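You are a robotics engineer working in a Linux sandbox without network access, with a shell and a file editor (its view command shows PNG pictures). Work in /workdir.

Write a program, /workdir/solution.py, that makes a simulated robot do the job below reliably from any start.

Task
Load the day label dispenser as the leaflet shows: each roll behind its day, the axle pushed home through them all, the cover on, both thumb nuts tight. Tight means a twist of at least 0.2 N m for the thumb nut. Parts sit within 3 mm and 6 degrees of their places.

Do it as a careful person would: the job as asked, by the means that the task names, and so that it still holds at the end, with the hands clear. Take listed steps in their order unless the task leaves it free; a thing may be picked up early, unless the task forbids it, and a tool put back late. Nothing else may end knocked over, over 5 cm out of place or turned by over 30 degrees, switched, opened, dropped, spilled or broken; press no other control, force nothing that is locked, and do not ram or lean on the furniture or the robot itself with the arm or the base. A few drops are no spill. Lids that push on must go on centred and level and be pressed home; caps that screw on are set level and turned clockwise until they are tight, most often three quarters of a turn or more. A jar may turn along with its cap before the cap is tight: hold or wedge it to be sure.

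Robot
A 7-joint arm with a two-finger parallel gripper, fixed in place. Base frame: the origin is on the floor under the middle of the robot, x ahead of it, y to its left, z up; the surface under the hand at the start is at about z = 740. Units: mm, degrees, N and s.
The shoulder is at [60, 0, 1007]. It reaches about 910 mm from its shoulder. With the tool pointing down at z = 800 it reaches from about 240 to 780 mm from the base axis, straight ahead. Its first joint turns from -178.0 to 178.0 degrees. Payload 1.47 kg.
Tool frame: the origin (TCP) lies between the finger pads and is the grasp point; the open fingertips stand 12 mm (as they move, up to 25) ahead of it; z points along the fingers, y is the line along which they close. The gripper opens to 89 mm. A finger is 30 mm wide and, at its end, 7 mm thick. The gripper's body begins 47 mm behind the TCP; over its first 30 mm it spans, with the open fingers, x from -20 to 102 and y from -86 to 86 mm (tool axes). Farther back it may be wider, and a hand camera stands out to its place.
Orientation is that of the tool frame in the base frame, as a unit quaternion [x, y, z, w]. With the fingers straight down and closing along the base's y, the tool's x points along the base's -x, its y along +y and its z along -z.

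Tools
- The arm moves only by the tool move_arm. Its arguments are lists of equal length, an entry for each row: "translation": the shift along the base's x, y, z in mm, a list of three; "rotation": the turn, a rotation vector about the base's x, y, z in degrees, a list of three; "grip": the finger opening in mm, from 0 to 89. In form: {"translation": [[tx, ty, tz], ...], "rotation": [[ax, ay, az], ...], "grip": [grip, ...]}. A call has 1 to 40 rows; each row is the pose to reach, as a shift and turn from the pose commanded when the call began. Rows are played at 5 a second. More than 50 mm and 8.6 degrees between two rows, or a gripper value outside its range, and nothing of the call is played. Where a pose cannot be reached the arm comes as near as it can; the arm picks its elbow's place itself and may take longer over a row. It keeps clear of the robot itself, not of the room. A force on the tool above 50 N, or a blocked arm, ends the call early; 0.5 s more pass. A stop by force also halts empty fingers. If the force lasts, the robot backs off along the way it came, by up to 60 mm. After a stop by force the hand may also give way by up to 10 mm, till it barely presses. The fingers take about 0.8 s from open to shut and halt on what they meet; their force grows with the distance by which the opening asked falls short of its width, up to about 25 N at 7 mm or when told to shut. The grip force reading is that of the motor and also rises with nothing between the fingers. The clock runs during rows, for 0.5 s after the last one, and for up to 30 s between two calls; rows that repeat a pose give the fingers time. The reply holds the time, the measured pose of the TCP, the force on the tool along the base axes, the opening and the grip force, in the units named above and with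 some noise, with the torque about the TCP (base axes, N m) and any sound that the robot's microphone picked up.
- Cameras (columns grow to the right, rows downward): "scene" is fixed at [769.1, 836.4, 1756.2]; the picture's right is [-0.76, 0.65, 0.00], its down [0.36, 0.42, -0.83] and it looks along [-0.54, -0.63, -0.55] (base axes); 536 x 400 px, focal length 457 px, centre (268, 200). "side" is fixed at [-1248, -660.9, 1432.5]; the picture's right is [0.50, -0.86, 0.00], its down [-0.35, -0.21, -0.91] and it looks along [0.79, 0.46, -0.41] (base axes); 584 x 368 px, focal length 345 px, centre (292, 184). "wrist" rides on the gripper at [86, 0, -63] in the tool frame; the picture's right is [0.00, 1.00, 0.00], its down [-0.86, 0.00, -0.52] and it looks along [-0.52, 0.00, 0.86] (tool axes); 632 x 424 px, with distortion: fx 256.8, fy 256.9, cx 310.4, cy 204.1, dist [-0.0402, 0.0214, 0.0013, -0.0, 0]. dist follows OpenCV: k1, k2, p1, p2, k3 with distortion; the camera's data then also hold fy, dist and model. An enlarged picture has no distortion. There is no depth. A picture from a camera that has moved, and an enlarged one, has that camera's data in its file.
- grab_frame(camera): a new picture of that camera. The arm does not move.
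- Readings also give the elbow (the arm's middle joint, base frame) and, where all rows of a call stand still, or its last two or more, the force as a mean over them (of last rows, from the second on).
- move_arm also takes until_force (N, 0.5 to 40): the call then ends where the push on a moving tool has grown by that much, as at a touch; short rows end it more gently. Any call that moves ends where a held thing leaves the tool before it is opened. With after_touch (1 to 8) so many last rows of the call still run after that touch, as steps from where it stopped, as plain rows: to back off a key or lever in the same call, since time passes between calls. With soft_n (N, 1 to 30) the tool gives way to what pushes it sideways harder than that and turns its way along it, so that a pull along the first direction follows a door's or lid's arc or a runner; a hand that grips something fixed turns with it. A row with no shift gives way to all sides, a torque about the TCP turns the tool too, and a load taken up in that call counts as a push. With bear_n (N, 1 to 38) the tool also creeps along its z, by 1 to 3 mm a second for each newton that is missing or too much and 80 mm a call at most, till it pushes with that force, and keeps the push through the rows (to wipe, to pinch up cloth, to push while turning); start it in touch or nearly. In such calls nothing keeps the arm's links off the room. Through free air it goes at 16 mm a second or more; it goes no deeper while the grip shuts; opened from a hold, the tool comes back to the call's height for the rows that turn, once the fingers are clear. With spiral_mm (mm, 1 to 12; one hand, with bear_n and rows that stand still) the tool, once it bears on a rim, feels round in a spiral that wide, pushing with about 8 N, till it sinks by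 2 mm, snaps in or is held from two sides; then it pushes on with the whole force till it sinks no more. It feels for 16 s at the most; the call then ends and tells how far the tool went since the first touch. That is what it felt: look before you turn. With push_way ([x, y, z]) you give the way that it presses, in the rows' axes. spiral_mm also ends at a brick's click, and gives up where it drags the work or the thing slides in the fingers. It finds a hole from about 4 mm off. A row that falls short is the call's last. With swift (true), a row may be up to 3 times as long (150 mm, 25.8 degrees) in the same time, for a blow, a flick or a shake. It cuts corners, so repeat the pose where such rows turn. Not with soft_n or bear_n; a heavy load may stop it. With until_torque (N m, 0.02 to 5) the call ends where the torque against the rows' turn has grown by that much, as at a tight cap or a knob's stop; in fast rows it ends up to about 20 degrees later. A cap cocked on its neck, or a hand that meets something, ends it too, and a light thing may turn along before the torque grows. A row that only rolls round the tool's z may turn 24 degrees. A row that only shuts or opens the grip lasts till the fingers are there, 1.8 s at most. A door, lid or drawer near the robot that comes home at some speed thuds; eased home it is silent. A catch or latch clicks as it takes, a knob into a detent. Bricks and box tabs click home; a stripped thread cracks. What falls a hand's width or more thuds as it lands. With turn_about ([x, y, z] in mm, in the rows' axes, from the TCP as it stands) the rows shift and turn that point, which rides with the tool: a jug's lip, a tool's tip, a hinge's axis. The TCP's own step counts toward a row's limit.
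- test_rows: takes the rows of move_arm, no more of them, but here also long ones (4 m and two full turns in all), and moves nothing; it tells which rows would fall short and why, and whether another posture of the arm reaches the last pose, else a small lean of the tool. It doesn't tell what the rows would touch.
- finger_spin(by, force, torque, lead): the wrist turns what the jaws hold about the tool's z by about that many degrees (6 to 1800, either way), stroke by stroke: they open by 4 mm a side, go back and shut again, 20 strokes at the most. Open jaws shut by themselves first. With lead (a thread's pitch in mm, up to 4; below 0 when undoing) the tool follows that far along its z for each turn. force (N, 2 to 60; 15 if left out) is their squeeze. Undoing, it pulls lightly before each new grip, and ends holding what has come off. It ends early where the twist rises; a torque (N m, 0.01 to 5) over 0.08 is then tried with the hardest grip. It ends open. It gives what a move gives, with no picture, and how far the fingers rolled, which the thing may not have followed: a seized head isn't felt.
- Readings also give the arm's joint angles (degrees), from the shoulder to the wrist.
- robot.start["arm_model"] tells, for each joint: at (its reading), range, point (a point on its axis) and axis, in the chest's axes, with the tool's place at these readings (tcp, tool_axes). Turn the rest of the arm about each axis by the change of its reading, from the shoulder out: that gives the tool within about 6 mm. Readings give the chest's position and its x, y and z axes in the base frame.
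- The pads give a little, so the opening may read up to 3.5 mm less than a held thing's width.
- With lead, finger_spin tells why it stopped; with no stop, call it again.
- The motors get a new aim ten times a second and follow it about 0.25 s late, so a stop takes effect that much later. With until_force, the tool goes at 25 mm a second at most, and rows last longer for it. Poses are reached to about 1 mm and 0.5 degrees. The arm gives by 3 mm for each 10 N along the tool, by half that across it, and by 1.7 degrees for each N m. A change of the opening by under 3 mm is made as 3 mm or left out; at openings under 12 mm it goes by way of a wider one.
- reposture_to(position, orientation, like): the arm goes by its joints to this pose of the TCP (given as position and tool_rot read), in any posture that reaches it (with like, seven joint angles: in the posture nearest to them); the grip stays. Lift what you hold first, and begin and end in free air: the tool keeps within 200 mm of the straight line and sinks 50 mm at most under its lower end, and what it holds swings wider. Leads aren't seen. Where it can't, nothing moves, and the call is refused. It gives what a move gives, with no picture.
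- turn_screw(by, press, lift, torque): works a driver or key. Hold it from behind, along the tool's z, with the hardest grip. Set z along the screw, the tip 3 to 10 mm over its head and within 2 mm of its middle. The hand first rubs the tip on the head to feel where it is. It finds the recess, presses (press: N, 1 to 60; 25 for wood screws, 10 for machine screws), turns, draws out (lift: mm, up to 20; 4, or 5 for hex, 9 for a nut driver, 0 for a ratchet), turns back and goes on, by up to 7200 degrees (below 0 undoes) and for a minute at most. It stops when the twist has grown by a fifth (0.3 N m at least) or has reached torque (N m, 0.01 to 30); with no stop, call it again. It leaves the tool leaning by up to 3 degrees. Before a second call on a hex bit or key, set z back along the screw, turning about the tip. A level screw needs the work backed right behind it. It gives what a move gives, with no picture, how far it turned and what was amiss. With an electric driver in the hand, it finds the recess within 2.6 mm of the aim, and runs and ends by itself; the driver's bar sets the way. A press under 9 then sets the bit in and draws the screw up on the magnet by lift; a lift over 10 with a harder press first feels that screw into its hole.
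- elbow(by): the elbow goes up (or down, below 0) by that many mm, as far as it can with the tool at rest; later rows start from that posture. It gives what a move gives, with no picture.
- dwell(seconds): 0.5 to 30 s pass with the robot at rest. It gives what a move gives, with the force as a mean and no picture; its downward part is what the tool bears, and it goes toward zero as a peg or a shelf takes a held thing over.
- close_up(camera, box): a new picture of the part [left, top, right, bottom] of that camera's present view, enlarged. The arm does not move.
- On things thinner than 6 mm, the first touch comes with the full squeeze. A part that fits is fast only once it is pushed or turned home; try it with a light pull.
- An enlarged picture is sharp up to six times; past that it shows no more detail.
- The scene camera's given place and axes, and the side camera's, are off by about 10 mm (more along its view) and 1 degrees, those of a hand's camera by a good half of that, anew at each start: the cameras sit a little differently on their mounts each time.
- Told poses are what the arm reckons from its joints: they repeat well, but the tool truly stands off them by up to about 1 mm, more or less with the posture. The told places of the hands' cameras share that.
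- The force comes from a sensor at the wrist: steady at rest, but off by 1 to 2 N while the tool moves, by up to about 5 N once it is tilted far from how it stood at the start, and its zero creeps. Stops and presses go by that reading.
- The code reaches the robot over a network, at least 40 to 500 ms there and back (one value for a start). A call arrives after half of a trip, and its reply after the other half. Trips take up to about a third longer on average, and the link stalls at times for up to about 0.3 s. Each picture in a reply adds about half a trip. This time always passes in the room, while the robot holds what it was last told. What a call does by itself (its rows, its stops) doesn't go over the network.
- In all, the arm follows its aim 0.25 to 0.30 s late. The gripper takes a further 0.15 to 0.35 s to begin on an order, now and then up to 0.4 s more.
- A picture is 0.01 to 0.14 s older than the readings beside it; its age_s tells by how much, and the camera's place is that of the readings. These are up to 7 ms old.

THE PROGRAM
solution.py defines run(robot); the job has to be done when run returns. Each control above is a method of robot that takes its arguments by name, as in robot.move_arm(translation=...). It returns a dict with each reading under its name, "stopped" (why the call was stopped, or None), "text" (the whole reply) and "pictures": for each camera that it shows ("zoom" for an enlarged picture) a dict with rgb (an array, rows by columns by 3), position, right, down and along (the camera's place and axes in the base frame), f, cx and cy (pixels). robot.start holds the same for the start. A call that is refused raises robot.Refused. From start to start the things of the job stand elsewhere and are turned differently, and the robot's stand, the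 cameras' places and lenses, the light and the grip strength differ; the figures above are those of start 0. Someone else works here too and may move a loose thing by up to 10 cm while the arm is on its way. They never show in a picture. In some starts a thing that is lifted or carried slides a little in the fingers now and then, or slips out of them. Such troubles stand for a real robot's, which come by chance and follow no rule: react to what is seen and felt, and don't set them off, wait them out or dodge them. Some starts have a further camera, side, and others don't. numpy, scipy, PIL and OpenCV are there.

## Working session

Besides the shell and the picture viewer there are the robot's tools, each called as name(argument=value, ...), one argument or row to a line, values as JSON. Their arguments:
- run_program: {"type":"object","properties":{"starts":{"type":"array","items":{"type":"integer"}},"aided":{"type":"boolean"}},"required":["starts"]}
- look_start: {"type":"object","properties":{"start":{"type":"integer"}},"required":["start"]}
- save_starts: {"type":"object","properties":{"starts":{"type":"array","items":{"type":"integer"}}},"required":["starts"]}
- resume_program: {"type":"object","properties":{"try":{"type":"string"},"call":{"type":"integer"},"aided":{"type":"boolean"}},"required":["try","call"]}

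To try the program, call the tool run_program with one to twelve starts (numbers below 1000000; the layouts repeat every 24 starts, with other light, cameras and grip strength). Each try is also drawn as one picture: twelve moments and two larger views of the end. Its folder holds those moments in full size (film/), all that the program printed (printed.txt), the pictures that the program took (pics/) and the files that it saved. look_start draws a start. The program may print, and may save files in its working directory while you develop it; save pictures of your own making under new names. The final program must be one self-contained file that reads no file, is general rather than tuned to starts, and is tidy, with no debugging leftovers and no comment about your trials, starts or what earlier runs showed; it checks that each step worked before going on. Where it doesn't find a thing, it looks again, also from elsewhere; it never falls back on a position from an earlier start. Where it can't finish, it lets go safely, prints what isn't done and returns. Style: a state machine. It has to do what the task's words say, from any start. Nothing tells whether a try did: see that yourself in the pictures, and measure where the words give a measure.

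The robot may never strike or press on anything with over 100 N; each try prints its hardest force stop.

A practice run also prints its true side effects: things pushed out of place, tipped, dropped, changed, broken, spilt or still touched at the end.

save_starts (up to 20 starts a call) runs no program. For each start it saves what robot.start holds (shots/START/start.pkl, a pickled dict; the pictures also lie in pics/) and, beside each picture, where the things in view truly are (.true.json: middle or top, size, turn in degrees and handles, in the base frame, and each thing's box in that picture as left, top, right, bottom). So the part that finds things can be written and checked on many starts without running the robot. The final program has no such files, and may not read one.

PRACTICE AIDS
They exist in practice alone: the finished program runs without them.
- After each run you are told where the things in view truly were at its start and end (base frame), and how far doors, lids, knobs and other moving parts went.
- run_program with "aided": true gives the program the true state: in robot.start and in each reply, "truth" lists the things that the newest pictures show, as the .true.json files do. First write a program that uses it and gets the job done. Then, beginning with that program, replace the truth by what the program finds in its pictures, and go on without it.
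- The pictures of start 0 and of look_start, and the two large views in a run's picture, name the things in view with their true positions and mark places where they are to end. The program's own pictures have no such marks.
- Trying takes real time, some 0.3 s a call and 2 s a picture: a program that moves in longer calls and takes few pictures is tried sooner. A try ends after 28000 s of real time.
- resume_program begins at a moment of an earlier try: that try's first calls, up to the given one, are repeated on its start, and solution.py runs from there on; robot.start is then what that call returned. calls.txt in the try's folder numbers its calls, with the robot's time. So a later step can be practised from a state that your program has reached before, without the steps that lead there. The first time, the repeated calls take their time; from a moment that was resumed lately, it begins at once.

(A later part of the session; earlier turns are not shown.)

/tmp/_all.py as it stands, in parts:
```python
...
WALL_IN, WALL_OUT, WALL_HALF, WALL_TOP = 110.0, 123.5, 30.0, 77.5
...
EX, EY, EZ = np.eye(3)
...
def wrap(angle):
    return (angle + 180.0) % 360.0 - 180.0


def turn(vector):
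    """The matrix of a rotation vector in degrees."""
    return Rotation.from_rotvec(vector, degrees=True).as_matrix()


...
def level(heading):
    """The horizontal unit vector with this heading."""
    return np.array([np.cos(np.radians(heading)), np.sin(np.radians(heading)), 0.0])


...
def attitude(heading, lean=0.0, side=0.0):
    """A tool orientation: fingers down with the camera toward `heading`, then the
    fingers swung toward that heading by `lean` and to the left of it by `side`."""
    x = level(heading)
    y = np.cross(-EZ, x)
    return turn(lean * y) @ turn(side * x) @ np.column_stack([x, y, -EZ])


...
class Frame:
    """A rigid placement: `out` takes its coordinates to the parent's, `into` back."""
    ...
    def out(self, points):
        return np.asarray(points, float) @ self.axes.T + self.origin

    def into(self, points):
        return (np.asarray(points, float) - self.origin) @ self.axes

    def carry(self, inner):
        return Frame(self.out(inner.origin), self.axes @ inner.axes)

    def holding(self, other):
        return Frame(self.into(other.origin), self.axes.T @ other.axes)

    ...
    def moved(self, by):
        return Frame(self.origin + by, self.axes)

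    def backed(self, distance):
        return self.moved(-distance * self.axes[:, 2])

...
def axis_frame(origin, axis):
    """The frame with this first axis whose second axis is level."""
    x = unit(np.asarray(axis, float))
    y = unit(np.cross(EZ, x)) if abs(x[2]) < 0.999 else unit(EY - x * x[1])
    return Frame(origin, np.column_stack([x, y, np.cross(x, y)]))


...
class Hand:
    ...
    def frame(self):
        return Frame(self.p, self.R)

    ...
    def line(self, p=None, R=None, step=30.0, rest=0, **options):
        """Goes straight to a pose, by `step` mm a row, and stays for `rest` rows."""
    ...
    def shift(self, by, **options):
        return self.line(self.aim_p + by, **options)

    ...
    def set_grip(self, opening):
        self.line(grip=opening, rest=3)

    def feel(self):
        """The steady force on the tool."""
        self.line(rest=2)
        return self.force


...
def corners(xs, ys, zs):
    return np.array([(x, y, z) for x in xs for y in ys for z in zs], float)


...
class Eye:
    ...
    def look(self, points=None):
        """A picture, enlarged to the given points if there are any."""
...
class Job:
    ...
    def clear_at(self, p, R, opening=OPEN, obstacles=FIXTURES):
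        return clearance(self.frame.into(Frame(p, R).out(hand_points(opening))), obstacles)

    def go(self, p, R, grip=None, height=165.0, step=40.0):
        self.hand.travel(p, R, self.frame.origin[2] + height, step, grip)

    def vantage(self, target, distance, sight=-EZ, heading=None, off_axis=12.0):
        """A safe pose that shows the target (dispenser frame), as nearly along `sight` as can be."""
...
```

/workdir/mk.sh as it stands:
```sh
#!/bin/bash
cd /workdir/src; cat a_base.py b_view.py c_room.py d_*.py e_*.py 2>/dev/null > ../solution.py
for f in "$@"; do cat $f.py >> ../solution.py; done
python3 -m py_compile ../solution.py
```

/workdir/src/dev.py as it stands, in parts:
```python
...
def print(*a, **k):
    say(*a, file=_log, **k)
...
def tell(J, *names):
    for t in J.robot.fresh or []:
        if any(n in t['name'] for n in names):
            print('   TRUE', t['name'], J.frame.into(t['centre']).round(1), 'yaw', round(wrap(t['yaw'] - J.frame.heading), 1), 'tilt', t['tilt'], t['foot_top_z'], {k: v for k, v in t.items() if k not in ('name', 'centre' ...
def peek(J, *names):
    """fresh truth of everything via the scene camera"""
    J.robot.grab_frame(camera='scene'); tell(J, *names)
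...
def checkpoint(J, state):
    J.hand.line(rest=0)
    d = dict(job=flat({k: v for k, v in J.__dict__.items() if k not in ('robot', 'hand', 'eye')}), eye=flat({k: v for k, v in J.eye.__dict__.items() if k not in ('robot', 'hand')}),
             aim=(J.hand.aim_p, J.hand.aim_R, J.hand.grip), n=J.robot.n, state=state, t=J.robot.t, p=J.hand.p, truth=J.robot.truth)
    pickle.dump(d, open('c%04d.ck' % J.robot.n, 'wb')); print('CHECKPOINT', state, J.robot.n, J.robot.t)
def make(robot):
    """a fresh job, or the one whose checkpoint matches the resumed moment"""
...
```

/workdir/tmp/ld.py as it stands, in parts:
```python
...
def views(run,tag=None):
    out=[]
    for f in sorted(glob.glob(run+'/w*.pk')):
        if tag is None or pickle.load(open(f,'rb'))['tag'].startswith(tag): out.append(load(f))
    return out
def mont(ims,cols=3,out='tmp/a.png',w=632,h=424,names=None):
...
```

```bash
cd /workdir && cat > src/h.py <<'E'
def to(J, tool, **k):
    t = J.frame.carry(tool); return J.hand.line(t.origin, t.axes, **k)
def goto(J, tool, **k):
    t = J.frame.carry(tool); return J.go(t.origin, t.axes, **k)
def tool_now(J): return J.frame.holding(J.hand.frame)
def aim_now(J): return J.frame.holding(Frame(J.hand.aim_p, J.hand.aim_R))
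E
cat > src/x3.py <<'E'
def run(robot):
    J, state = make(robot); robot = J.robot; H = J.hand
    U = J.frame.axes[:, 0]
    for back in (127, 98, 60):
        peek(J, 'axle')
        t = robot.truth['axle rod']; c = J.frame.into(t['centre']); h = wrap(t['yaw'] + 180 - J.frame.heading)
        R = attitude(h); c = c - back * level(h)
        g = Frame(np.array([c[0], c[1], 1.5 + 25 + (0 if back < 120 else 1)]), R)
        if back == 98: g = g.moved(EZ * 4)
        print('clear', J.clear_at(J.frame.carry(g).origin, J.frame.carry(g).axes, 32))
        goto(J, g.backed(75), grip=32)
        to(J, g.backed(15), step=12, rest=1)
        to(J, g, step=2, rest=2, until_force=4)
        g = aim_now(J)
        H.set_grip(0)
        H.shift(EZ * 60, step=6, rest=4); peek(J, 'axle')
        robot.dwell(seconds=20); peek(J, 'axle')
        H.shift(EZ * 60, step=30, rest=2); H.shift(-EZ * 60, step=30, rest=2); peek(J, 'axle')
        to(J, g, step=5, rest=2, until_force=6)
        H.set_grip(32); H.shift(EZ * 80)
E
./mk.sh dev h x3
```

```text
(no output)
```

resume_program(
  try="009_start1",
  call=127,
  aided=true,
)

```text
start 1: the program ran to its end; ended at 366 s after 46 calls; force stops 0; side effects: none; picture: runs/011_start1/film.png
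truly, at the start (base frame, mm): blue label roll middle [570.0, -343.0, 770.0], turned 0.0 degrees; yellow label roll middle [656.0, -259.0, 770.0], turned 0.0 degrees; red label roll middle [570.0, -399.0, 770.0], turned 0.0 degrees; brown label roll middle [570.0, -231.0, 770.0], turned 0.0 degrees; green label roll middle [656.0, -371.0, 770.0], turned 0.0 degrees; orange label roll middle [570.0, -287.0, 770.0], turned 0.0 degrees; black label roll middle [656.0, -315.0, 770.0], turned 0.0 degrees; axle rod middle [421.0, -94.0, 748.0], turned 22.0 degrees; clear cover middle [691.0, 57.0, 755.0], turned -79.0 degrees; thumb nut middle [473.0, -265.0, 748.0], turned -72.0 degrees; thumb nut middle [380.0, -232.0, 748.0], turned -95.0 degrees
truly, at the end (base frame, mm): blue label roll middle [604.0, 68.0, 786.0], turned 0.0 degrees; yellow label roll middle [604.0, 38.0, 786.0], turned 0.0 degrees; red label roll middle [603.0, 7.0, 786.0], turned 0.0 degrees; brown label roll middle [604.0, -24.0, 786.0], turned 0.0 degrees; green label roll middle [603.0, -56.0, 786.0], turned 0.0 degrees; orange label roll middle [604.0, -86.0, 786.0], turned 0.0 degrees; black label roll middle [603.0, -117.0, 786.0], turned 0.0 degrees; axle rod middle [421.0, -93.0, 748.0], turned 22.0 degrees; clear cover middle [691.0, 57.0, 755.0], turned -79.0 degrees; thumb nut middle [473.0, -265.0, 748.0], turned -72.0 degrees; thumb nut middle [380.0, -232.0, 748.0], turned -95.0 degrees; day label leaflet middle [895.0, -69.0, 873.0], turned -94.0 degrees; bearing ring middle [550.0, 340.0, 745.0], turned -90.0 degrees
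resume from /workdir/runs/009_start1/c0127.ck 0.20000000000004547
```

```bash
cd /workdir && d=$(ls -d runs/*/ | tail -1); echo $d; cut -c1-170 $d/log.txt
```

```text
runs/011_start1/
   TRUE axle rod [-69.8 184.7   7.9] yaw -68.1 tilt 1 [734.0, 762.0] 
clear -9.516363151579753
   [129 t=241.8] 40  p=[-27.3  61.5 165.6] F=[-0.  -0.2 -0.3] M=[ 0.04 -0.01 -0.01] w=31.6 gf=0.1   
   [130 t=243.7] 6  p=[-22.4  66.7 102.4] F=[ 0.1 -0.3 -0.5] M=[ 0.04 -0.    0.  ] w=31.6 gf=0.1   
   [131 t=245.5] 6  p=[-23.6  66.3  44.3] F=[-0.1  1.4  3.9] M=[-0.01  0.08 -0.03] w=31.6 gf=0.5   
   [132 t=246.8] 10 {'until_force': 4} p=[-23.2  66.3  44.5] F=[0.6 0.8 1.9] M=[ 0.05  0.01 -0.02] w=31.6 gf=0.0 stopped in row 3: the force on the tool changed by as muc
   [133 t=248.9] 4  p=[-23.3  66.1  46.3] F=[-0.3 -0.2  4.1] M=[ 0.08 -0.05  0.  ] w=0.0 gf=21.8   
   [134 t=249.9] 14  p=[-22.6  66.7  58.9] F=[ 0.4 -0.4  0.2] M=[ 0.05  0.05 -0.01] w=0.0 gf=23.0 stopped in row 3: the held thing left the tool; the commanded pose is no
   TRUE axle rod [-70.8 183.7   7.9] yaw -69.1 tilt 11 [732.0, 764.0] 
   [136 t=270.8] dwell {'seconds': 20} p=[-22.7  66.9  59.1] F=[-0.  -0.4 -0.1] M=[ 0.06 -0.    0.01] w=0.0 gf=22.8   
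   TRUE axle rod [-70.8 183.7   7.9] yaw -69.1 tilt 11 [732.0, 764.0] 
   [138 t=272.4] 4  p=[-23.   67.1 119.4] F=[-0.2 -0.   0.2] M=[ 0.04 -0.03  0.01] w=0.0 gf=22.7   
   [139 t=273.9] 4  p=[-22.4  66.9  58.6] F=[-0.2 -0.7 -0.5] M=[ 0.02 -0.05  0.  ] w=0.0 gf=22.9   
   TRUE axle rod [-70.8 183.7   7.9] yaw -69.1 tilt 11 [732.0, 764.0] 
   [141 t=275.8] 5 {'until_force': 6} p=[-23.7  65.9  46.2] F=[-0.2  0.   2.8] M=[ 0.05 -0.05  0.  ] w=0.0 gf=22.3   
   [142 t=277.7] 4  p=[-24.   67.   44.5] F=[-0.3 -0.2  1.6] M=[ 0.02  0.03 -0.01] w=32.1 gf=0.3   
   [143 t=279.1] 3  p=[-23.3  67.  124.2] F=[-0.3 -0.6  0.1] M=[ 0.1  -0.05  0.02] w=32.1 gf=0.1   
   TRUE axle rod [-67.8 185.7   7.9] yaw -68.1 tilt 8 [733.0, 764.0] 
clear 0.8472732120566207
   [145 t=281.1] 6  p=[-31.4  94.9 105.3] F=[ 0.1 -0.2  0.4] M=[0.03 0.02 0.  ] w=32.1 gf=0.1   
   [146 t=283.1] 6  p=[-31.1  95.1  45. ] F=[-0.  -0.4  0.1] M=[ 0.06 -0.    0.  ] w=32.1 gf=0.0   
   [147 t=285.7] 10 {'until_force': 4} p=[-31.   94.8  30.5] F=[-0.2 -0.3  0. ] M=[ 0.03 -0.05  0.01] w=32.1 gf=0.0   
   [148 t=287.6] 4  p=[-31.   94.8  30.6] F=[-0.3 -0.3  0.1] M=[ 0.04 -0.04  0.01] w=21.6 gf=27.2   
   [149 t=291.1] 14  p=[-31.3  95.   90.7] F=[-0.1 -0.1 -1.3] M=[ 0.04 -0.01  0.  ] w=21.6 gf=27.8   
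   TRUE axle rod [-67.8 180.7  39.9] yaw -68.1 tilt 18 [732.0, 829.0] 
   [151 t=311.9] dwell {'seconds': 20} p=[-31.3  95.   90.7] F=[-0.1 -0.3 -1.2] M=[ 0.06 -0.    0.  ] w=21.6 gf=27.9   
   TRUE axle rod [-67.8 180.7  39.9] yaw -68.1 tilt 18 [732.0, 829.0] 
   [153 t=313.6] 4  p=[-31.1  94.8 151.1] F=[-0.  -0.  -0.7] M=[ 0.05 -0.02 -0.01] w=21.6 gf=28.5   
   [154 t=315.1] 4  p=[-31.   94.9  90.3] F=[-0.  -0.8 -1.4] M=[ 0.07  0.01 -0.01] w=21.6 gf=27.8   
   TRUE axle rod [-67.8 180.7  39.9] yaw -68.1 tilt 19 [731.0, 829.0] 
   [156 t=318.8] 14 {'until_force': 6} p=[-31.4  95.   30.6] F=[-0.  -0.5 -0.3] M=[ 0.1   0.01 -0.01] w=21.6 gf=27.9   
   [157 t=320.7] 4  p=[-31.5  95.   30.6] F=[-0.2 -0.4 -0.2] M=[ 0.06 -0.01  0.  ] w=32.1 gf=0.0   
   [158 t=322.0] 3  p=[-31.6  95.1 110.7] F=[-0.2 -0.5 -0.2] M=[ 0.07 -0.03  0.  ] w=32.1 gf=0.0   
   TRUE axle rod [-68.8 184.7   7.9] yaw -68.1 tilt 11 [732.0, 764.0] 
clear -1.8472732120566207
   [160 t=324.1] 6  p=[-46.8 129.5 101.6] F=[-0.1 -0.4  0. ] M=[ 0.05 -0.02  0.01] w=32.1 gf=0.0   
   [161 t=326.0] 6  p=[-46.7 129.5  41.4] F=[-0.3 -0.2  0.1] M=[ 0.02 -0.04  0.  ] w=32.1 gf=0.0   
   [162 t=328.6] 10 {'until_force': 4} p=[-46.7 129.3  27.8] F=[-0.2  1.   3. ] M=[ 0.07 -0.01  0.  ] w=32.1 gf=0.0 stopped in row 10: the force on the tool changed by as
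   [163 t=330.9] 4  p=[-46.7 129.2  28.1] F=[-0.1 -0.3  0.5] M=[-0.06 -0.01  0.  ] w=9.7 gf=27.5   
   [164 t=334.4] 14  p=[-46.2 129.1  87.5] F=[ 0.  -0.4 -1.6] M=[ 0.01 -0.01  0.  ] w=9.7 gf=28.2   
   TRUE axle rod [-68.8 184.7  67.9] yaw -68.1 tilt 11 [792.0, 824.0] 
   [166 t=355.4] dwell {'seconds': 20} p=[-46.2 129.   87.5] F=[-0.  -0.5 -1.6] M=[ 0.04 -0.02  0.  ] w=9.7 gf=28.1   
   TRUE axle rod [-68.8 184.7  67.9] yaw -68.1 tilt 11 [792.0, 824.0] 
   [168 t=357.1] 4  p=[-46.2 129.3 147.7] F=[-0.3  0.2 -1.4] M=[ 0.02 -0.11  0.  ] w=9.7 gf=28.2   
   [169 t=358.6] 4  p=[-46.5 129.4  87.4] F=[-0.2 -0.7 -1.9] M=[-0.01 -0.01  0.01] w=9.7 gf=27.6   
   TRUE axle rod [-68.8 184.7  66.9] yaw -68.1 tilt 11 [791.0, 823.0] 
   [171 t=362.2] 14 {'until_force': 6} p=[-46.2 129.   28. ] F=[-0.3 -0.2 -0.2] M=[ 0.01 -0.02  0.  ] w=9.7 gf=27.4   
   [172 t=364.2] 4  p=[-46.2 129.   28. ] F=[-0.2 -0.4  0.2] M=[ 0.07 -0.05 -0.01] w=32.1 gf=0.0   
   [173 t=365.5] 3  p=[-46.3 129.8 107.9] F=[-0.6 -0.3 -0.2] M=[ 0.05 -0.09 -0.03] w=32.1 gf=0.1   
```

```bash
cd /workdir && cat > src/x3.py <<'E'
def run(robot):
    J, state = make(robot); robot = J.robot; H = J.hand
    U = J.frame.axes[:, 0]
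    if state == 'axle':
        back = 40
        peek(J, 'axle')
        t = robot.truth['axle rod']; c = J.frame.into(t['centre']); h = wrap(t['yaw'] + 180 - J.frame.heading)
        R = attitude(h); c = c - back * level(h)
        g = Frame(np.array([c[0], c[1], 2 + 25]), R)
        goto(J, g.backed(75), grip=26)
        to(J, g.backed(15), step=12, rest=1)
        to(J, g, step=2, rest=2, until_force=4)
        H.set_grip(0)
        H.shift(EZ * 80, step=10, rest=2)
        pre = Frame([-WALL_OUT - 131 - back - 8, 0, 46 + 18], turn(-1.4 * EY) @ attitude(0))
        goto(J, pre.moved(EZ * 60), height=150)
        to(J, pre, step=10, rest=4); peek(J, 'axle')
        ok = H.shift(U * 16, step=1, until_force=3); H.feel(); peek(J, 'axle')
        if not ok:
            H.line(rest=30, bear_n=10, spiral_mm=6, push_way=U.tolist()); print(H.reply['text'][:900]); H.feel(); peek(J, 'axle')
        H.shift(U * (-WALL_OUT - 18 - tool_now(J).origin[0]), step=4, until_force=5); H.feel(); peek(J, 'axle')
        H.set_grip(20); peek(J, 'axle', 'roll')
        H.shift(EZ * 40, step=10, grip=40)
        TAG[0] = 'half'
        J.go(*J.vantage(np.array([-180, 0, 46.]), 170, sight=(0, -0.8, -1), heading=90)); J.eye.look(J.frame.out(corners((-250, -100), (-20, 20), (46,)))); tell(J, 'axle')
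        checkpoint(J, 'regrip')
    c = J.frame.into(robot.truth['axle rod']['centre'])
    tip = c[0] + 131; pitch = np.degrees((45 - 38.5) / (tip + 110))
    rod = axis_frame([-110, 0, 45], [1, 0, -np.radians(pitch)]); rod = rod.moved(rod.axes[:, 0] * (c[0] + 110))
    grip = Frame([-131 + 16 + 2 - 15, 0, 25 - 12], attitude(0))
    g = rod.carry(grip)
    goto(J, g.backed(60), grip=40)
    to(J, g.backed(25), step=12, rest=1); to(J, g, step=4, rest=2, until_force=4)
    H.set_grip(0); H.feel(); peek(J, 'axle')
    lev = axis_frame([c[0], 0, 45], EX)
    to(J, lev.carry(grip), step=1, rest=3); peek(J, 'axle')
    for u in (-80, -60, -40, -26):
        to(J, axis_frame([u, 0, 45], EX).carry(grip), step=3, until_force=6); H.feel(); peek(J, 'axle')
    checkpoint(J, 'far')
    to(J, axis_frame([-5, 0, 45], EX).carry(grip), step=1, until_force=5); H.feel(); peek(J, 'axle', 'roll')
E
./mk.sh dev h x3
```

```text
(no output)
```

resume_program(
  try="009_start1",
  call=127,
  aided=true,
)

```text
start 1: the program ran to its end; ended at 339 s after 51 calls; force stops 0; side effects: dl axle is still touched; picture: runs/012_start1/film.png
truly, at the start (base frame, mm): blue label roll middle [570.0, -343.0, 770.0], turned 0.0 degrees; yellow label roll middle [656.0, -259.0, 770.0], turned 0.0 degrees; red label roll middle [570.0, -399.0, 770.0], turned 0.0 degrees; brown label roll middle [570.0, -231.0, 770.0], turned 0.0 degrees; green label roll middle [656.0, -371.0, 770.0], turned 0.0 degrees; orange label roll middle [570.0, -287.0, 770.0], turned 0.0 degrees; black label roll middle [656.0, -315.0, 770.0], turned 0.0 degrees; axle rod middle [421.0, -94.0, 748.0], turned 22.0 degrees; clear cover middle [691.0, 57.0, 755.0], turned -79.0 degrees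; thumb nut middle [473.0, -265.0, 748.0], turned -72.0 degrees; thumb nut middle [380.0, -232.0, 748.0], turned -95.0 degrees
truly, at the end (base frame, mm): blue label roll middle [603.0, 70.0, 787.0], turned -34.0 degrees; yellow label roll middle [604.0, 41.0, 788.0], turned -57.0 degrees; red label roll middle [605.0, 2.0, 801.0], turned 40.0 degrees; brown label roll middle [605.0, -30.0, 796.0], turned 89.0 degrees; green label roll middle [605.0, -58.0, 791.0], turned 40.0 degrees; orange label roll middle [605.0, -88.0, 787.0], turned 60.0 degrees; black label roll middle [603.0, -117.0, 786.0], turned 0.0 degrees; axle rod middle [605.0, -96.0, 793.0], turned -90.0 degrees; clear cover middle [691.0, 57.0, 755.0], turned -79.0 degrees; thumb nut middle [473.0, -265.0, 748.0], turned -72.0 degrees; thumb nut middle [380.0, -232.0, 748.0], turned -95.0 degrees; day label leaflet middle [895.0, -69.0, 873.0], turned -94.0 degrees
resume from /workdir/runs/009_start1/c0127.ck 0.20000000000004547
```

```bash
cd /workdir && d=$(ls -d runs/*/ | tail -1); echo $d; cut -c1-200 $d/log.txt
```

```text
runs/012_start1/
   TRUE axle rod [-69.8 184.7   7.9] yaw -68.1 tilt 1 [734.0, 762.0] 
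   [129 t=241.8] 40  p=[-57.4 137.  164.5] F=[-0.2 -0.3 -0.3] M=[ 0.04 -0.04 -0.01] w=25.7 gf=0.1   
   [130 t=243.7] 6  p=[-55.4 147.3 102.2] F=[ 0.1 -0.1 -0.3] M=[ 0.01 -0.    0.  ] w=25.7 gf=0.1   
   [131 t=244.7] 2  p=[-54.6 147.4 101.5] F=[-0.  -0.1 -0.5] M=[ 0.02 -0.02 -0.01] w=25.7 gf=0.1   
   [132 t=246.6] 6  p=[-54.4 147.9  41.5] F=[ 0.2 -0.3  0. ] M=[0.04 0.02 0.  ] w=25.7 gf=0.0   
   [133 t=249.3] 10 {'until_force': 4} p=[-55.  148.   27.4] F=[-0.1 -0.3 -0.1] M=[ 0.04 -0.01  0.  ] w=25.7 gf=0.0   
   [134 t=251.4] 4  p=[-55.  147.8  27.3] F=[-0.1 -0.2 -0. ] M=[0.25 0.02 0.02] w=10.0 gf=27.9   
   [135 t=254.2] 10  p=[-54.2 148.1 107.4] F=[-0.1 -0.2 -1.6] M=[ 0.01 -0.03 -0.01] w=10.0 gf=27.6   
   [136 t=262.9] 40  p=[-273.5    9.3  149.5] F=[-0.  -0.7 -1.9] M=[ 0.1 -0.   0. ] w=10.0 gf=27.9   
   [137 t=264.8] 6  p=[-302.     0.5  123.4] F=[ 0.1 -0.2 -1.6] M=[0.03 0.04 0.  ] w=10.0 gf=28.1   
   [138 t=265.9] 2  p=[-302.4   -0.6  124.2] F=[-0.2 -0.4 -1.6] M=[ 0.05 -0.01  0.  ] w=10.0 gf=27.8   
   [139 t=268.6] 10  p=[-302.4   -0.4   64.4] F=[-0.2 -0.3 -1.6] M=[ 0.05 -0.01  0.  ] w=10.0 gf=28.0   
   TRUE axle rod [-264.1    0.    46.9] yaw 179.9 tilt 1 [775.0, 799.0] 
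   [141 t=272.8] 16 {'until_force': 3} p=[-287.    -0.6   64. ] F=[-0.4 -0.4 -1.5] M=[ 0.04 -0.05  0.  ] w=10.0 gf=27.6   
   [142 t=274.1] 3  p=[-287.    -0.6   64. ] F=[-0.4 -0.3 -1.7] M=[ 0.04 -0.04  0.  ] w=10.0 gf=28.3   
   TRUE axle rod [-248.1   -0.    45.9] yaw 179.9 tilt 1 [774.0, 798.0] 
   [144 t=282.3] 37 {'until_force': 5} p=[-141.1   -0.2   63.8] F=[ 0.1 -0.6 -1.7] M=[0.1  0.03 0.  ] w=10.0 gf=27.8   
   [145 t=283.6] 3  p=[-141.1   -0.3   64.3] F=[ 0.1 -0.5 -1.7] M=[0.07 0.04 0.  ] w=10.0 gf=27.7   
   TRUE axle rod [-103.1    0.7   45.9] yaw 179.9 tilt 1 [775.0, 798.0] 
   [147 t=285.7] 4  p=[-141.    -0.2   64.2] F=[ 0.1 -0.5 -0.4] M=[0.07 0.01 0.  ] w=20.0 gf=0.2   
   TRUE blue label roll [91.9  1.4 45.9] yaw -90.1 tilt 90 [758.0, 814.0] 
   TRUE yellow label roll [61.9  1.5 45.9] yaw -90.1 tilt 90 [758.0, 814.0] 
   TRUE red label roll [29.9  2.5 45.9] yaw -90.1 tilt 90 [757.0, 816.0] 
   TRUE brown label roll [-0.1  1.6 45.9] yaw -90.1 tilt 90 [758.0, 814.0] 
   TRUE green label roll [-32.1   2.6  45.9] yaw -90.1 tilt 90 [757.0, 815.0] 
   TRUE orange label roll [-62.1   1.7  45.9] yaw -90.1 tilt 90 [758.0, 814.0] 
   TRUE black label roll [-93.1   2.7  45.9] yaw -90.1 tilt 90 [756.0, 815.0] 
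   TRUE axle rod [-103.1    0.7   45.9] yaw 179.9 tilt 12 [766.0, 807.0] 
   [149 t=287.4] 4  p=[-141.2   -0.2  104.4] F=[-0.3 -0.2  0.1] M=[ 0.03 -0.04  0.  ] w=40.0 gf=0.0   
   [150 t=296.3] 40  p=[-156.3   -5.   165. ] F=[-0.5 -0.5 -0.2] M=[ 0.05 -0.07  0.01] w=40.0 gf=0.0   
   [151 t=298.6] 8  p=[-159.1   -5.2  146.1] F=[-0.3  0.  -0.1] M=[-0.   -0.04  0.01] w=40.0 gf=0.2   
   TRUE axle rod [-103.1    0.7   45.9] yaw 179.9 tilt 12 [766.0, 807.0] 
   [153 t=299.7] 1  p=[-159.1   -5.1  146.2] F=[-0.3  0.1 -0.3] M=[-0.01 -0.05  0.01] w=40.0 gf=0.1   
CHECKPOINT regrip 153 299.7
   [154 t=308.4] 40  p=[-220.2   -1.   165.4] F=[ 0.2 -0.5 -0.1] M=[0.07 0.02 0.  ] w=40.0 gf=0.0   
   [155 t=310.7] 8  p=[-227.2   -0.3  124.3] F=[-0.2 -0.4  0. ] M=[ 0.05 -0.04  0.  ] w=40.0 gf=0.0   
   [156 t=312.4] 4  p=[-229.5   -0.    88.9] F=[-0.  -0.2  0.3] M=[ 0.04 -0.    0.  ] w=40.0 gf=0.0   
   [157 t=314.9] 9 {'until_force': 4} p=[-230.1   -0.3   64.2] F=[-0.4 -0.3 -0.2] M=[ 0.02 -0.09  0.  ] w=40.0 gf=0.0   
   [158 t=316.9] 4  p=[-230.1   -0.3   64.3] F=[-0.4 -0.3 -0.2] M=[ 0.05 -0.07 -0.01] w=21.6 gf=27.9   
   [159 t=318.2] 3  p=[-230.1   -0.3   64.3] F=[-0.4 -0.4 -0.1] M=[ 0.05 -0.05 -0.01] w=21.6 gf=27.7   
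   TRUE axle rod [-103.1    0.7   45.9] yaw 179.9 tilt 12 [766.0, 807.0] 
   [161 t=320.9] 9  p=[-231.1   -0.3   58.9] F=[-0.5 -0.6  2. ] M=[ 0.09 -0.1   0.  ] w=21.6 gf=27.8   
   TRUE axle rod [-103.1    0.7   46.9] yaw 179.9 tilt 13 [760.0, 815.0] 
   [163 t=323.4] 8 {'until_force': 6} p=[-208.6   -0.5   59.9] F=[-2.4 -0.5  3.1] M=[ 0.05 -0.06 -0.02] w=21.6 gf=27.6   
   [164 t=324.7] 3  p=[-208.6   -0.5   59.8] F=[-2.3 -0.4  2.8] M=[ 0.04 -0.04 -0.02] w=21.6 gf=27.9   
   TRUE axle rod [-81.1   0.7  50.9] yaw 179.9 tilt 13 [761.0, 821.0] 
   [166 t=326.8] 7 {'until_force': 6} p=[-199.    -0.2   59.7] F=[-1.7 -0.1  2.6] M=[ 0.02  0.06 -0.08] w=21.6 gf=28.1 stopped in row 6: the force on the tool changed by as much as was asked; the comm
   [167 t=328.1] 3  p=[-199.1   -0.2   59.7] F=[-1.6 -0.4  2.7] M=[ 0.02  0.04 -0.07] w=21.6 gf=28.0   
   TRUE axle rod [-72.1   0.7  52.9] yaw 179.9 tilt 14 [760.0, 826.0] 
   [169 t=329.8] 11 {'until_force': 6} p=[-198.9    0.1   59.8] F=[-1.2 -0.2  2.5] M=[ 0.01  0.04 -0.05] w=21.6 gf=28.4 stopped in row 4: the force on the tool changed by as much as was asked; the com
   [170 t=331.1] 3  p=[-199.1   -0.2   59.6] F=[-1.2  0.3  3.6] M=[ 0.07 -0.    0.04] w=21.6 gf=28.1   
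   TRUE axle rod [-72.1   0.7  52.9] yaw 179.9 tilt 14 [760.0, 826.0] 
   [172 t=332.7] 15 {'until_force': 6} p=[-198.9    0.2   59.7] F=[-1.4 -0.3  2.4] M=[ 0.06  0.03 -0.05] w=21.6 gf=28.4 stopped in row 4: the force on the tool changed by as much as was asked; the com
   [173 t=334.0] 3  p=[-199.1   -0.4   59.6] F=[-1.5 -0.3  3.6] M=[ 0.02 -0.04 -0.04] w=21.6 gf=27.9   
   TRUE axle rod [-72.1   0.7  52.9] yaw 179.9 tilt 14 [760.0, 826.0] 
   [175 t=335.1] 1  p=[-199.1   -0.4   59.6] F=[-1.7 -0.3  3.9] M=[ 0.04 -0.01 -0.04] w=21.6 gf=27.6   
CHECKPOINT far 175 335.1
   [176 t=337.0] 40 {'until_force': 5} p=[-199.    -0.3   59.6] F=[-1.2 -0.2  3.2] M=[ 0.04  0.07 -0.04] w=21.6 gf=28.1 stopped in row 7: the force on the tool changed by as much as was asked; the com
   [177 t=338.3] 3  p=[-199.    -0.5   59.5] F=[-1.1  0.5  4.2] M=[0.03 0.01 0.03] w=21.6 gf=27.8   
   TRUE blue label roll [93.9  2.4 46.9] yaw -124.1 tilt 86 [757.0, 816.0] 
   TRUE yellow label roll [64.9  1.5 47.9] yaw -147.1 tilt 76 [756.0, 820.0] 
   TRUE red label roll [25.9  0.5 60.9] yaw -50.1 tilt 99 [769.0, 833.0] 
   TRUE brown label roll [-6.1  0.6 55.9] yaw -1.1 tilt 99 [768.0, 823.0] 
   TRUE green label roll [-34.1   0.6  50.9] yaw -50.1 tilt 99 [759.0, 823.0] 
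   TRUE orange label roll [-64.1   0.7  46.9] yaw -30.1 tilt 96 [758.0, 816.0] 
   TRUE black label roll [-93.1   2.7  45.9] yaw -90.1 tilt 90 [756.0, 815.0] 
   TRUE axle rod [-72.1   0.7  52.9] yaw 179.9 tilt 14 [760.0, 826.0] 
```

```bash
cd /workdir && sed -i 's/back = 40/back = 72/; s/np.array(\[c\[0\], c\[1\], 2 + 25\])/np.array([c[0], c[1], 3 + 25])/; s/46 + 18\]/46 + 18.5]/' src/x3.py && cat >> src/dev.py <<'E'
def axle_pitch(t):
    ext = t['foot_top_z'][1] - t['foot_top_z'][0]; tilt = np.radians(t['tilt'])
    ps = np.radians(np.arange(0, 30, 0.05)); r = np.arccos(np.clip(np.cos(tilt) / np.cos(ps), -1, 1))
    return np.degrees(ps[np.abs(262 * np.sin(ps) + 22 * np.cos(ps) * (np.abs(np.cos(r)) + np.sin(r)) - ext).argmin()])
E
sed -i "s/t\['foot_top_z'\], {k: v/t['foot_top_z'], ('pitch %.1f' % axle_pitch(t)) if 'axle' in t['name'] else '', {k: v/" src/dev.py; ./mk.sh dev h x3
```

```text
(no output)
```

resume_program(
  try="009_start1",
  call=127,
  aided=true,
)

```text
start 1: the program ran to its end; ended at 340 s after 50 calls; force stops 0; side effects: dl axle is still touched; picture: runs/013_start1/film.png
truly, at the start (base frame, mm): blue label roll middle [570.0, -343.0, 770.0], turned 0.0 degrees; yellow label roll middle [656.0, -259.0, 770.0], turned 0.0 degrees; red label roll middle [570.0, -399.0, 770.0], turned 0.0 degrees; brown label roll middle [570.0, -231.0, 770.0], turned 0.0 degrees; green label roll middle [656.0, -371.0, 770.0], turned 0.0 degrees; orange label roll middle [570.0, -287.0, 770.0], turned 0.0 degrees; black label roll middle [656.0, -315.0, 770.0], turned 0.0 degrees; axle rod middle [421.0, -94.0, 748.0], turned 22.0 degrees; clear cover middle [691.0, 57.0, 755.0], turned -79.0 degrees; thumb nut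 middle [473.0, -265.0, 748.0], turned -72.0 degrees; thumb nut middle [380.0, -232.0, 748.0], turned -95.0 degrees
truly, at the end (base frame, mm): blue label roll middle [604.0, 68.0, 786.0], turned 0.0 degrees; yellow label roll middle [604.0, 38.0, 786.0], turned 0.0 degrees; red label roll middle [603.0, 7.0, 786.0], turned 0.0 degrees; brown label roll middle [604.0, -24.0, 786.0], turned 0.0 degrees; green label roll middle [603.0, -56.0, 786.0], turned 0.0 degrees; orange label roll middle [604.0, -86.0, 786.0], turned 0.0 degrees; black label roll middle [603.0, -117.0, 786.0], turned 0.0 degrees; axle rod middle [605.0, -38.0, 786.0], turned -90.0 degrees; clear cover middle [691.0, 57.0, 755.0], turned -79.0 degrees; thumb nut middle [473.0, -265.0, 748.0], turned -72.0 degrees; thumb nut middle [380.0, -232.0, 748.0], turned -95.0 degrees; day label leaflet middle [895.0, -69.0, 873.0], turned -94.0 degrees
resume from /workdir/runs/009_start1/c0127.ck 0.20000000000004547
```

```bash
cd /workdir && d=$(ls -d runs/*/ | tail -1); echo $d; cut -c1-170 $d/log.txt | grep -v "label roll"
```

```text
runs/013_start1/
   TRUE axle rod [-69.8 184.7   7.9] yaw -68.1 tilt 1 [734.0, 762.0] pitch 1.3 
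   [129 t=241.8] 40  p=[-46.  109.5 165.4] F=[-0.1 -0.1 -0.2] M=[ 0.02 -0.03 -0.01] w=25.7 gf=0.1   
   [130 t=243.7] 6  p=[-42.9 118.  103.2] F=[ 0.1 -0.2 -0.3] M=[ 0.04 -0.    0.  ] w=25.7 gf=0.1   
   [131 t=245.6] 6  p=[-43.1 118.   42.9] F=[ 0.1 -0.3 -0.5] M=[0.04 0.02 0.  ] w=25.7 gf=0.1   
   [132 t=248.2] 10 {'until_force': 4} p=[-43.4 117.5  28.2] F=[ 0.  -0.1  0.9] M=[0.05 0.02 0.  ] w=25.7 gf=0.0 stopped in row 10: the force on the tool changed by as mu
   [133 t=250.3] 4  p=[-43.4 117.4  28.2] F=[-0.  -0.3  0.3] M=[0.2  0.02 0.  ] w=10.0 gf=28.0   
   [134 t=253.0] 10  p=[-43.1 117.8 107.8] F=[-0.1 -0.2 -1.7] M=[-0.03 -0.03 -0.01] w=10.0 gf=27.8   
   [135 t=261.7] 40  p=[-301.     3.6  149.8] F=[ 0.2  0.1 -1.7] M=[0.03 0.07 0.02] w=10.0 gf=27.6   
   [136 t=263.6] 6  p=[-334.4   -0.1  124.3] F=[ 0.2 -0.2 -1.5] M=[0.02 0.1  0.01] w=10.0 gf=27.9   
   [137 t=266.3] 10  p=[-334.4    0.2   64.3] F=[-0.2 -0.3 -1.7] M=[0.03 0.04 0.  ] w=10.0 gf=28.1   
   TRUE axle rod [-264.1    1.    46.9] yaw 179.9 tilt 1 [775.0, 798.0] pitch 0.2 
   [139 t=270.4] 16 {'until_force': 3} p=[-318.3    0.2   64.7] F=[-0.3 -0.2 -1.7] M=[ 0.03  0.03 -0.01] w=10.0 gf=28.3   
   [140 t=271.7] 3  p=[-318.5    0.2   64.2] F=[-0.2 -0.3 -1.4] M=[ 0.04  0.04 -0.01] w=10.0 gf=27.8   
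   TRUE axle rod [-248.1    1.    45.9] yaw 179.9 tilt 1 [775.0, 798.0] pitch 0.2 
   [142 t=280.6] 40 {'until_force': 5} p=[-161.4    0.    64.3] F=[-0.3 -0.2 -1.6] M=[0.01 0.02 0.  ] w=10.0 gf=28.3   
   [143 t=282.3] 5 {'until_force': 5} p=[-141.6    0.5   63.9] F=[-0.  -0.5 -1.5] M=[0.07 0.06 0.  ] w=10.0 gf=27.7   
   [144 t=283.5] 3  p=[-141.6    0.4   64.3] F=[-0.  -0.4 -1.4] M=[0.06 0.08 0.  ] w=10.0 gf=28.1   
   TRUE axle rod [-71.1   0.7  45.9] yaw 179.9 tilt 1 [775.0, 797.0] pitch 0.0 
   [146 t=285.6] 4  p=[-141.6    0.5   64.2] F=[-0.2 -0.4 -0.2] M=[ 0.05 -0.02  0.  ] w=20.0 gf=0.1   
   TRUE axle rod [-71.1   1.7  43.9] yaw 179.9 tilt 11 [768.0, 800.0] pitch 1.4 
   [148 t=287.3] 4  p=[-141.5    0.1  104.3] F=[-0.2 -0.2 -0.1] M=[ 0.03 -0.02  0.  ] w=40.0 gf=0.1   
   [149 t=296.1] 40  p=[-156.8   -4.3  165.2] F=[-0.2 -0.1 -0.1] M=[ 0.02 -0.03  0.  ] w=40.0 gf=0.1   
   [150 t=298.4] 8  p=[-159.2   -4.7  145.9] F=[-0.1 -0.2 -0.1] M=[ 0.03 -0.02  0.01] w=40.0 gf=0.0   
   TRUE axle rod [-71.1   1.7  43.9] yaw 179.9 tilt 11 [768.0, 800.0] pitch 1.4 
   [152 t=299.5] 1  p=[-159.2   -4.7  145.9] F=[-0.1 -0.1  0. ] M=[ 0.03 -0.02  0.  ] w=40.0 gf=0.0   
CHECKPOINT regrip 152 299.5
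   [153 t=308.2] 40  p=[-192.2   -0.7  164.6] F=[ 0.2 -0.6 -0.1] M=[0.09 0.01 0.  ] w=40.0 gf=0.2   
   [154 t=310.5] 8  p=[-195.8    0.7  121.2] F=[-0.4 -0.4  0.2] M=[ 0.05 -0.07  0.  ] w=40.0 gf=0.0   
   [155 t=312.0] 4  p=[-197.     0.3   86.2] F=[-0.1  0.  -0.2] M=[-0.01 -0.02  0.  ] w=40.0 gf=0.0   
   [156 t=314.5] 9 {'until_force': 4} p=[-198.1    0.2   61.3] F=[-0.1 -0.4  0.2] M=[ 0.06 -0.01  0.  ] w=40.0 gf=0.1   
   [157 t=316.8] 4  p=[-198.1    0.1   61.5] F=[-0.1 -0.3  0.3] M=[ 0.06 -0.   -0.01] w=21.6 gf=27.9   
   [158 t=318.1] 3  p=[-198.1    0.1   61.5] F=[-0.1 -0.3  0.4] M=[0.05 0.01 0.  ] w=21.6 gf=28.2   
   TRUE axle rod [-71.1   1.7  43.9] yaw 179.9 tilt 11 [768.0, 800.0] pitch 1.4 
   [160 t=320.4] 7  p=[-199.3    0.2   58.4] F=[-0.4 -0.5  1. ] M=[ 0.05 -0.05 -0.01] w=21.6 gf=27.4   
   TRUE axle rod [-72.1   1.7  44.9] yaw 179.9 tilt 11 [771.0, 800.0] pitch 0.7 
   [162 t=321.9] 3 {'until_force': 6} p=[-208.     0.1   58.2] F=[ 0.3 -0.2  0.1] M=[0.04 0.01 0.02] w=21.6 gf=27.6   
   [163 t=323.2] 3  p=[-208.2    0.1   58.2] F=[ 0.3 -0.1  0.2] M=[ 0.04 -0.02  0.02] w=21.6 gf=27.6   
   TRUE axle rod [-80.1   1.7  44.9] yaw 179.9 tilt 11 [771.0, 800.0] pitch 0.7 
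   [165 t=325.5] 7 {'until_force': 6} p=[-188.4    0.2   58.6] F=[-0.9 -0.7  0.5] M=[ 0.08 -0.   -0.01] w=21.6 gf=28.7   
   [166 t=326.8] 3  p=[-188.3    0.2   58.7] F=[-0.6 -0.4  0.3] M=[ 0.08 -0.    0.02] w=21.6 gf=27.9   
   TRUE axle rod [-61.1   1.7  45.9] yaw 179.9 tilt 11 [771.0, 800.0] pitch 0.7 
   [168 t=329.1] 7 {'until_force': 6} p=[-168.9   -0.2   58.8] F=[-1.6 -0.5  2.6] M=[ 0.06 -0.02  0.  ] w=21.6 gf=27.5   
   [169 t=330.4] 3  p=[-168.8   -0.2   58.8] F=[-1.7 -0.5  2.6] M=[ 0.06 -0.03  0.  ] w=21.6 gf=28.0   
   TRUE axle rod [-41.1   0.6  45.9] yaw 179.9 tilt 11 [771.0, 801.0] pitch 0.9 
   [171 t=332.3] 5 {'until_force': 6} p=[-153.8   -0.1   58.9] F=[-1.2  0.5  2.7] M=[0.04 0.01 0.02] w=21.6 gf=28.2   
   [172 t=333.5] 3  p=[-153.7   -0.1   58.8] F=[-1.3  0.4  2.8] M=[0.07 0.01 0.02] w=21.6 gf=27.6   
   TRUE axle rod [-26.1   0.6  45.9] yaw 179.9 tilt 11 [772.0, 801.0] pitch 0.7 
   [174 t=334.6] 1  p=[-153.7   -0.1   58.8] F=[-1.2  0.3  2.8] M=[ 0.07 -0.01  0.02] w=21.6 gf=27.9   
CHECKPOINT far 174 334.6
   [175 t=338.8] 21 {'until_force': 5} p=[-141.8   -0.1   59.1] F=[-1.8 -0.5  2.7] M=[ 0.05  0.04 -0.01] w=21.6 gf=28.3 stopped in row 18: the force on the tool changed b
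   [176 t=340.1] 3  p=[-141.9   -0.1   59.1] F=[-1.7 -0.   3. ] M=[0.03 0.05 0.01] w=21.6 gf=27.9   
   TRUE axle rod [-14.1   0.6  45.9] yaw 179.9 tilt 11 [772.0, 800.0] pitch 0.5 
```

```bash
cd /workdir && cat > src/x4.py <<'E'
def run(robot):
    J, state = make(robot); robot = J.robot; H = J.hand
    U = J.frame.axes[:, 0]
    H.shift(U * 20, step=1, until_force=12); H.feel(); peek(J, 'axle')
    H.line(rest=10, bear_n=20, push_way=U.tolist()); print(H.reply['text'][:300]); H.feel(); peek(J, 'axle')
    H.shift(-U * 1, rest=2)
    H.set_grip(40); peek(J, 'axle')
    H.shift(EZ * 60, step=10)
    TAG[0] = 'home'
    J.go(*J.vantage(np.array([-125, 0, 46.]), 170, sight=(0, -0.8, -1), heading=90)); J.eye.look(J.frame.out(corners((-170, -80), (-20, 20), (46,)))); tell(J, 'axle')
    J.go(*J.vantage(np.array([108, 0, 46.]), 170, sight=(0, -0.5, -1), heading=90)); J.eye.look(J.frame.out(corners((70, 140), (-20, 20), (46,)))); tell(J, 'axle')
    J.go(*J.vantage(np.array([0, 0, 46.]), 250, sight=(0, 0, -1), heading=90)); J.eye.look(J.frame.out(corners((-150, 140), (-20, 20), (46,)))); tell(J, 'axle', 'roll', 'cover', 'nut')
    checkpoint(J, 'cover')
E
./mk.sh dev h x4
```

```text
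(no output)
```

resume_program(
  try="013_start1",
  call=174,
  aided=true,
)

```text
start 1: the program ran to its end; ended at 391 s after 21 calls; force stops 1, the hardest at 50 N; side effects: none; picture: runs/014_start1/film.png
truly, at the start (base frame, mm): blue label roll middle [570.0, -343.0, 770.0], turned 0.0 degrees; yellow label roll middle [656.0, -259.0, 770.0], turned 0.0 degrees; red label roll middle [570.0, -399.0, 770.0], turned 0.0 degrees; brown label roll middle [570.0, -231.0, 770.0], turned 0.0 degrees; green label roll middle [656.0, -371.0, 770.0], turned 0.0 degrees; orange label roll middle [570.0, -287.0, 770.0], turned 0.0 degrees; black label roll middle [656.0, -315.0, 770.0], turned 0.0 degrees; axle rod middle [421.0, -94.0, 748.0], turned 22.0 degrees; clear cover middle [691.0, 57.0, 755.0], turned -79.0 degrees; thumb nut middle [473.0, -265.0, 748.0], turned -72.0 degrees; thumb nut middle [380.0, -232.0, 748.0], turned -95.0 degrees
truly, at the end (base frame, mm): blue label roll middle [604.0, 68.0, 786.0], turned 0.0 degrees; yellow label roll middle [604.0, 38.0, 786.0], turned 0.0 degrees; red label roll middle [603.0, 7.0, 786.0], turned 0.0 degrees; brown label roll middle [604.0, -24.0, 786.0], turned 0.0 degrees; green label roll middle [603.0, -56.0, 786.0], turned 0.0 degrees; orange label roll middle [604.0, -86.0, 786.0], turned 0.0 degrees; black label roll middle [603.0, -117.0, 786.0], turned 0.0 degrees; axle rod middle [605.0, -38.0, 785.0], turned -90.0 degrees; clear cover middle [691.0, 57.0, 755.0], turned -79.0 degrees; thumb nut middle [473.0, -265.0, 748.0], turned -72.0 degrees; thumb nut middle [380.0, -232.0, 748.0], turned -95.0 degrees; day label leaflet middle [895.0, -69.0, 873.0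], turned -94.0 degrees; spacer sleeve middle [650.0, 340.0, 752.0], turned -90.0 degrees; spindle nut middle [750.0, 340.0, 749.0], turned -90.0 degrees; bearing ring middle [550.0, 340.0, 745.0], turned -90.0 degrees
resume from /workdir/runs/013_start1/c0174.ck 0.29999999999998295
```

```bash
cd /workdir && d=$(ls -d runs/*/ | tail -1); echo $d; cut -c1-330 $d/log.txt | grep -v "label roll"; cat > /tmp/q.py <<'E'
exec(open('tmp/ld.py').read())
V=views('runs/013_start1','half')+views('runs/014_start1','home')
mont(V,2)
E
python3 /tmp/q.py
```

```text
runs/014_start1/
   [175 t=339.3] 20 {'until_force': 12} p=[-141.7    0.1   59.3] F=[-10.7  -2.5   1.4] M=[0.01 0.21 0.04] w=21.6 gf=27.7   
   [176 t=340.6] 3  p=[-141.7    0.2   59.3] F=[-10.8  -2.4   1.3] M=[-0.02  0.18  0.03] w=21.6 gf=27.6   
   TRUE axle rod [-14.1   0.6  44.9] yaw 179.9 tilt 11 [772.0, 798.0] pitch 0.1 
   [178 t=343.7] 11 {'bear_n': 20} p=[-141.5    0.4   59.4] F=[-18.6  -4.3   0.4] M=[-0.04  0.17  0.11] w=21.6 gf=27.2   
t: 343.7
position: [605.4, -165.4, 799.5]
tool_rot: [0.711, 0.703, -0.004, 0.009]
force: [4.6, -20.0, 0.3]
mean force: [4.37, -18.58, 0.35]
moment: [-0.17, -0.04, 0.11]
grip_width: 21.6
grip_force: 27.2
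joint angles: [-46.6, 36.0, 34.5, 103.3, -27.6, 48.5, -88.0]
elbow: [224.0, -130.0, 1218.9]
joint
   [179 t=345.0] 3  p=[-141.5    0.5   59.3] F=[-20.   -4.6   0.2] M=[-0.01  0.18  0.11] w=21.6 gf=28.0   
   TRUE axle rod [-14.1   0.6  44.9] yaw 179.9 tilt 12 [772.0, 798.0] pitch 0.0 
   [181 t=346.5] 3  p=[-141.5    0.5   59.3] F=[-18.7  -2.5   0.8] M=[0.   0.19 0.11] w=21.6 gf=28.3   
   [182 t=349.5] 4  p=[-141.5    0.5   59.4] F=[-0.7 -0.3  0.4] M=[ 0.01 -0.04 -0.01] w=39.7 gf=0.1   
   TRUE axle rod [-14.1   0.6  44.9] yaw 179.9 tilt 12 [772.0, 798.0] pitch 0.0 
   [184 t=351.2] 6  p=[-139.4    6.7   76.5] F=[ 0.3 -0.  -0.3] M=[ 0.02  0.05 -0.01] w=39.7 gf=0.1 stopped in row 5: the force on the tool passed its limit at 50 N (the readings are from after the stop); the commanded pose is now the measured one {'stops so far': '1, the hardest at 50 N', 'stopped in row 5': 'the force on the t
   [185 t=359.9] 40  p=[-97.2   5.2 164.4] F=[-0.3 -0.4 -0.5] M=[ 0.04 -0.   -0.02] w=39.7 gf=0.1  {'stops so far': '1, the hardest at 50 N'} 
   [186 t=362.4] 9  p=[-88.8   5.  141.2] F=[-0.  -0.7  0.2] M=[ 0.1  -0.   -0.02] w=39.7 gf=0.0  {'stops so far': '1, the hardest at 50 N'} 
   [187 t=363.5] 2  p=[-89.    3.8 141.4] F=[-0.1 -0.6  0. ] M=[ 0.09 -0.01 -0.02] w=39.7 gf=0.0  {'stops so far': '1, the hardest at 50 N'} 
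   TRUE axle rod [-14.1   0.6  44.9] yaw 179.9 tilt 12 [772.0, 798.0] pitch 0.0 
   [189 t=372.5] 40  p=[ 18.6  -6.1 165.2] F=[-0.5 -0.4 -0.1] M=[ 0.06 -0.07  0.01] w=39.7 gf=0.2  {'stops so far': '1, the hardest at 50 N'} 
   [190 t=376.8] 18  p=[ 63.2  -4.7 137.7] F=[-0.2 -0.7  0.2] M=[ 0.09 -0.    0.01] w=39.7 gf=0.0  {'stops so far': '1, the hardest at 50 N'} 
   TRUE axle rod [-14.1   0.6  44.9] yaw 179.9 tilt 12 [772.0, 798.0] pitch 0.0 
   [192 t=385.8] 40  p=[ 48.2 -35.4 195.5] F=[-0.2 -0.7  0. ] M=[ 0.1  -0.03 -0.04] w=39.7 gf=0.1  {'stops so far': '1, the hardest at 50 N'} 
   [193 t=389.7] 16  p=[ 42.5 -46.7 206.6] F=[-0.4  0.   0. ] M=[-0.01 -0.06 -0.02] w=39.7 gf=0.1  {'stops so far': '1, the hardest at 50 N'} 
   TRUE axle rod [-14.1   0.6  44.9] yaw 179.9 tilt 12 [772.0, 798.0] pitch 0.0 
   TRUE clear cover [ 80.8 -85.6  14.9] yaw -169.1 tilt 0 [752.0, 758.0]  
   TRUE thumb nut [-240.9  133.     7.9] yaw -162.1 tilt 0 [740.0, 756.0]  
   TRUE thumb nut [-207.7  225.9    7.9] yaw 174.9 tilt 0 [740.0, 756.0]  
   TRUE spindle nut [ 363.7 -145.1    8.9] yaw 179.9 tilt 0 [740.0, 758.0]  
   [195 t=390.8] 1  p=[ 42.5 -46.7 206.8] F=[-0.2  0.1 -0.1] M=[-0.02 -0.02 -0.01] w=39.7 gf=0.1  {'stops so far': '1, the hardest at 50 N'} 
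CHECKPOINT cover 195 390.8
```

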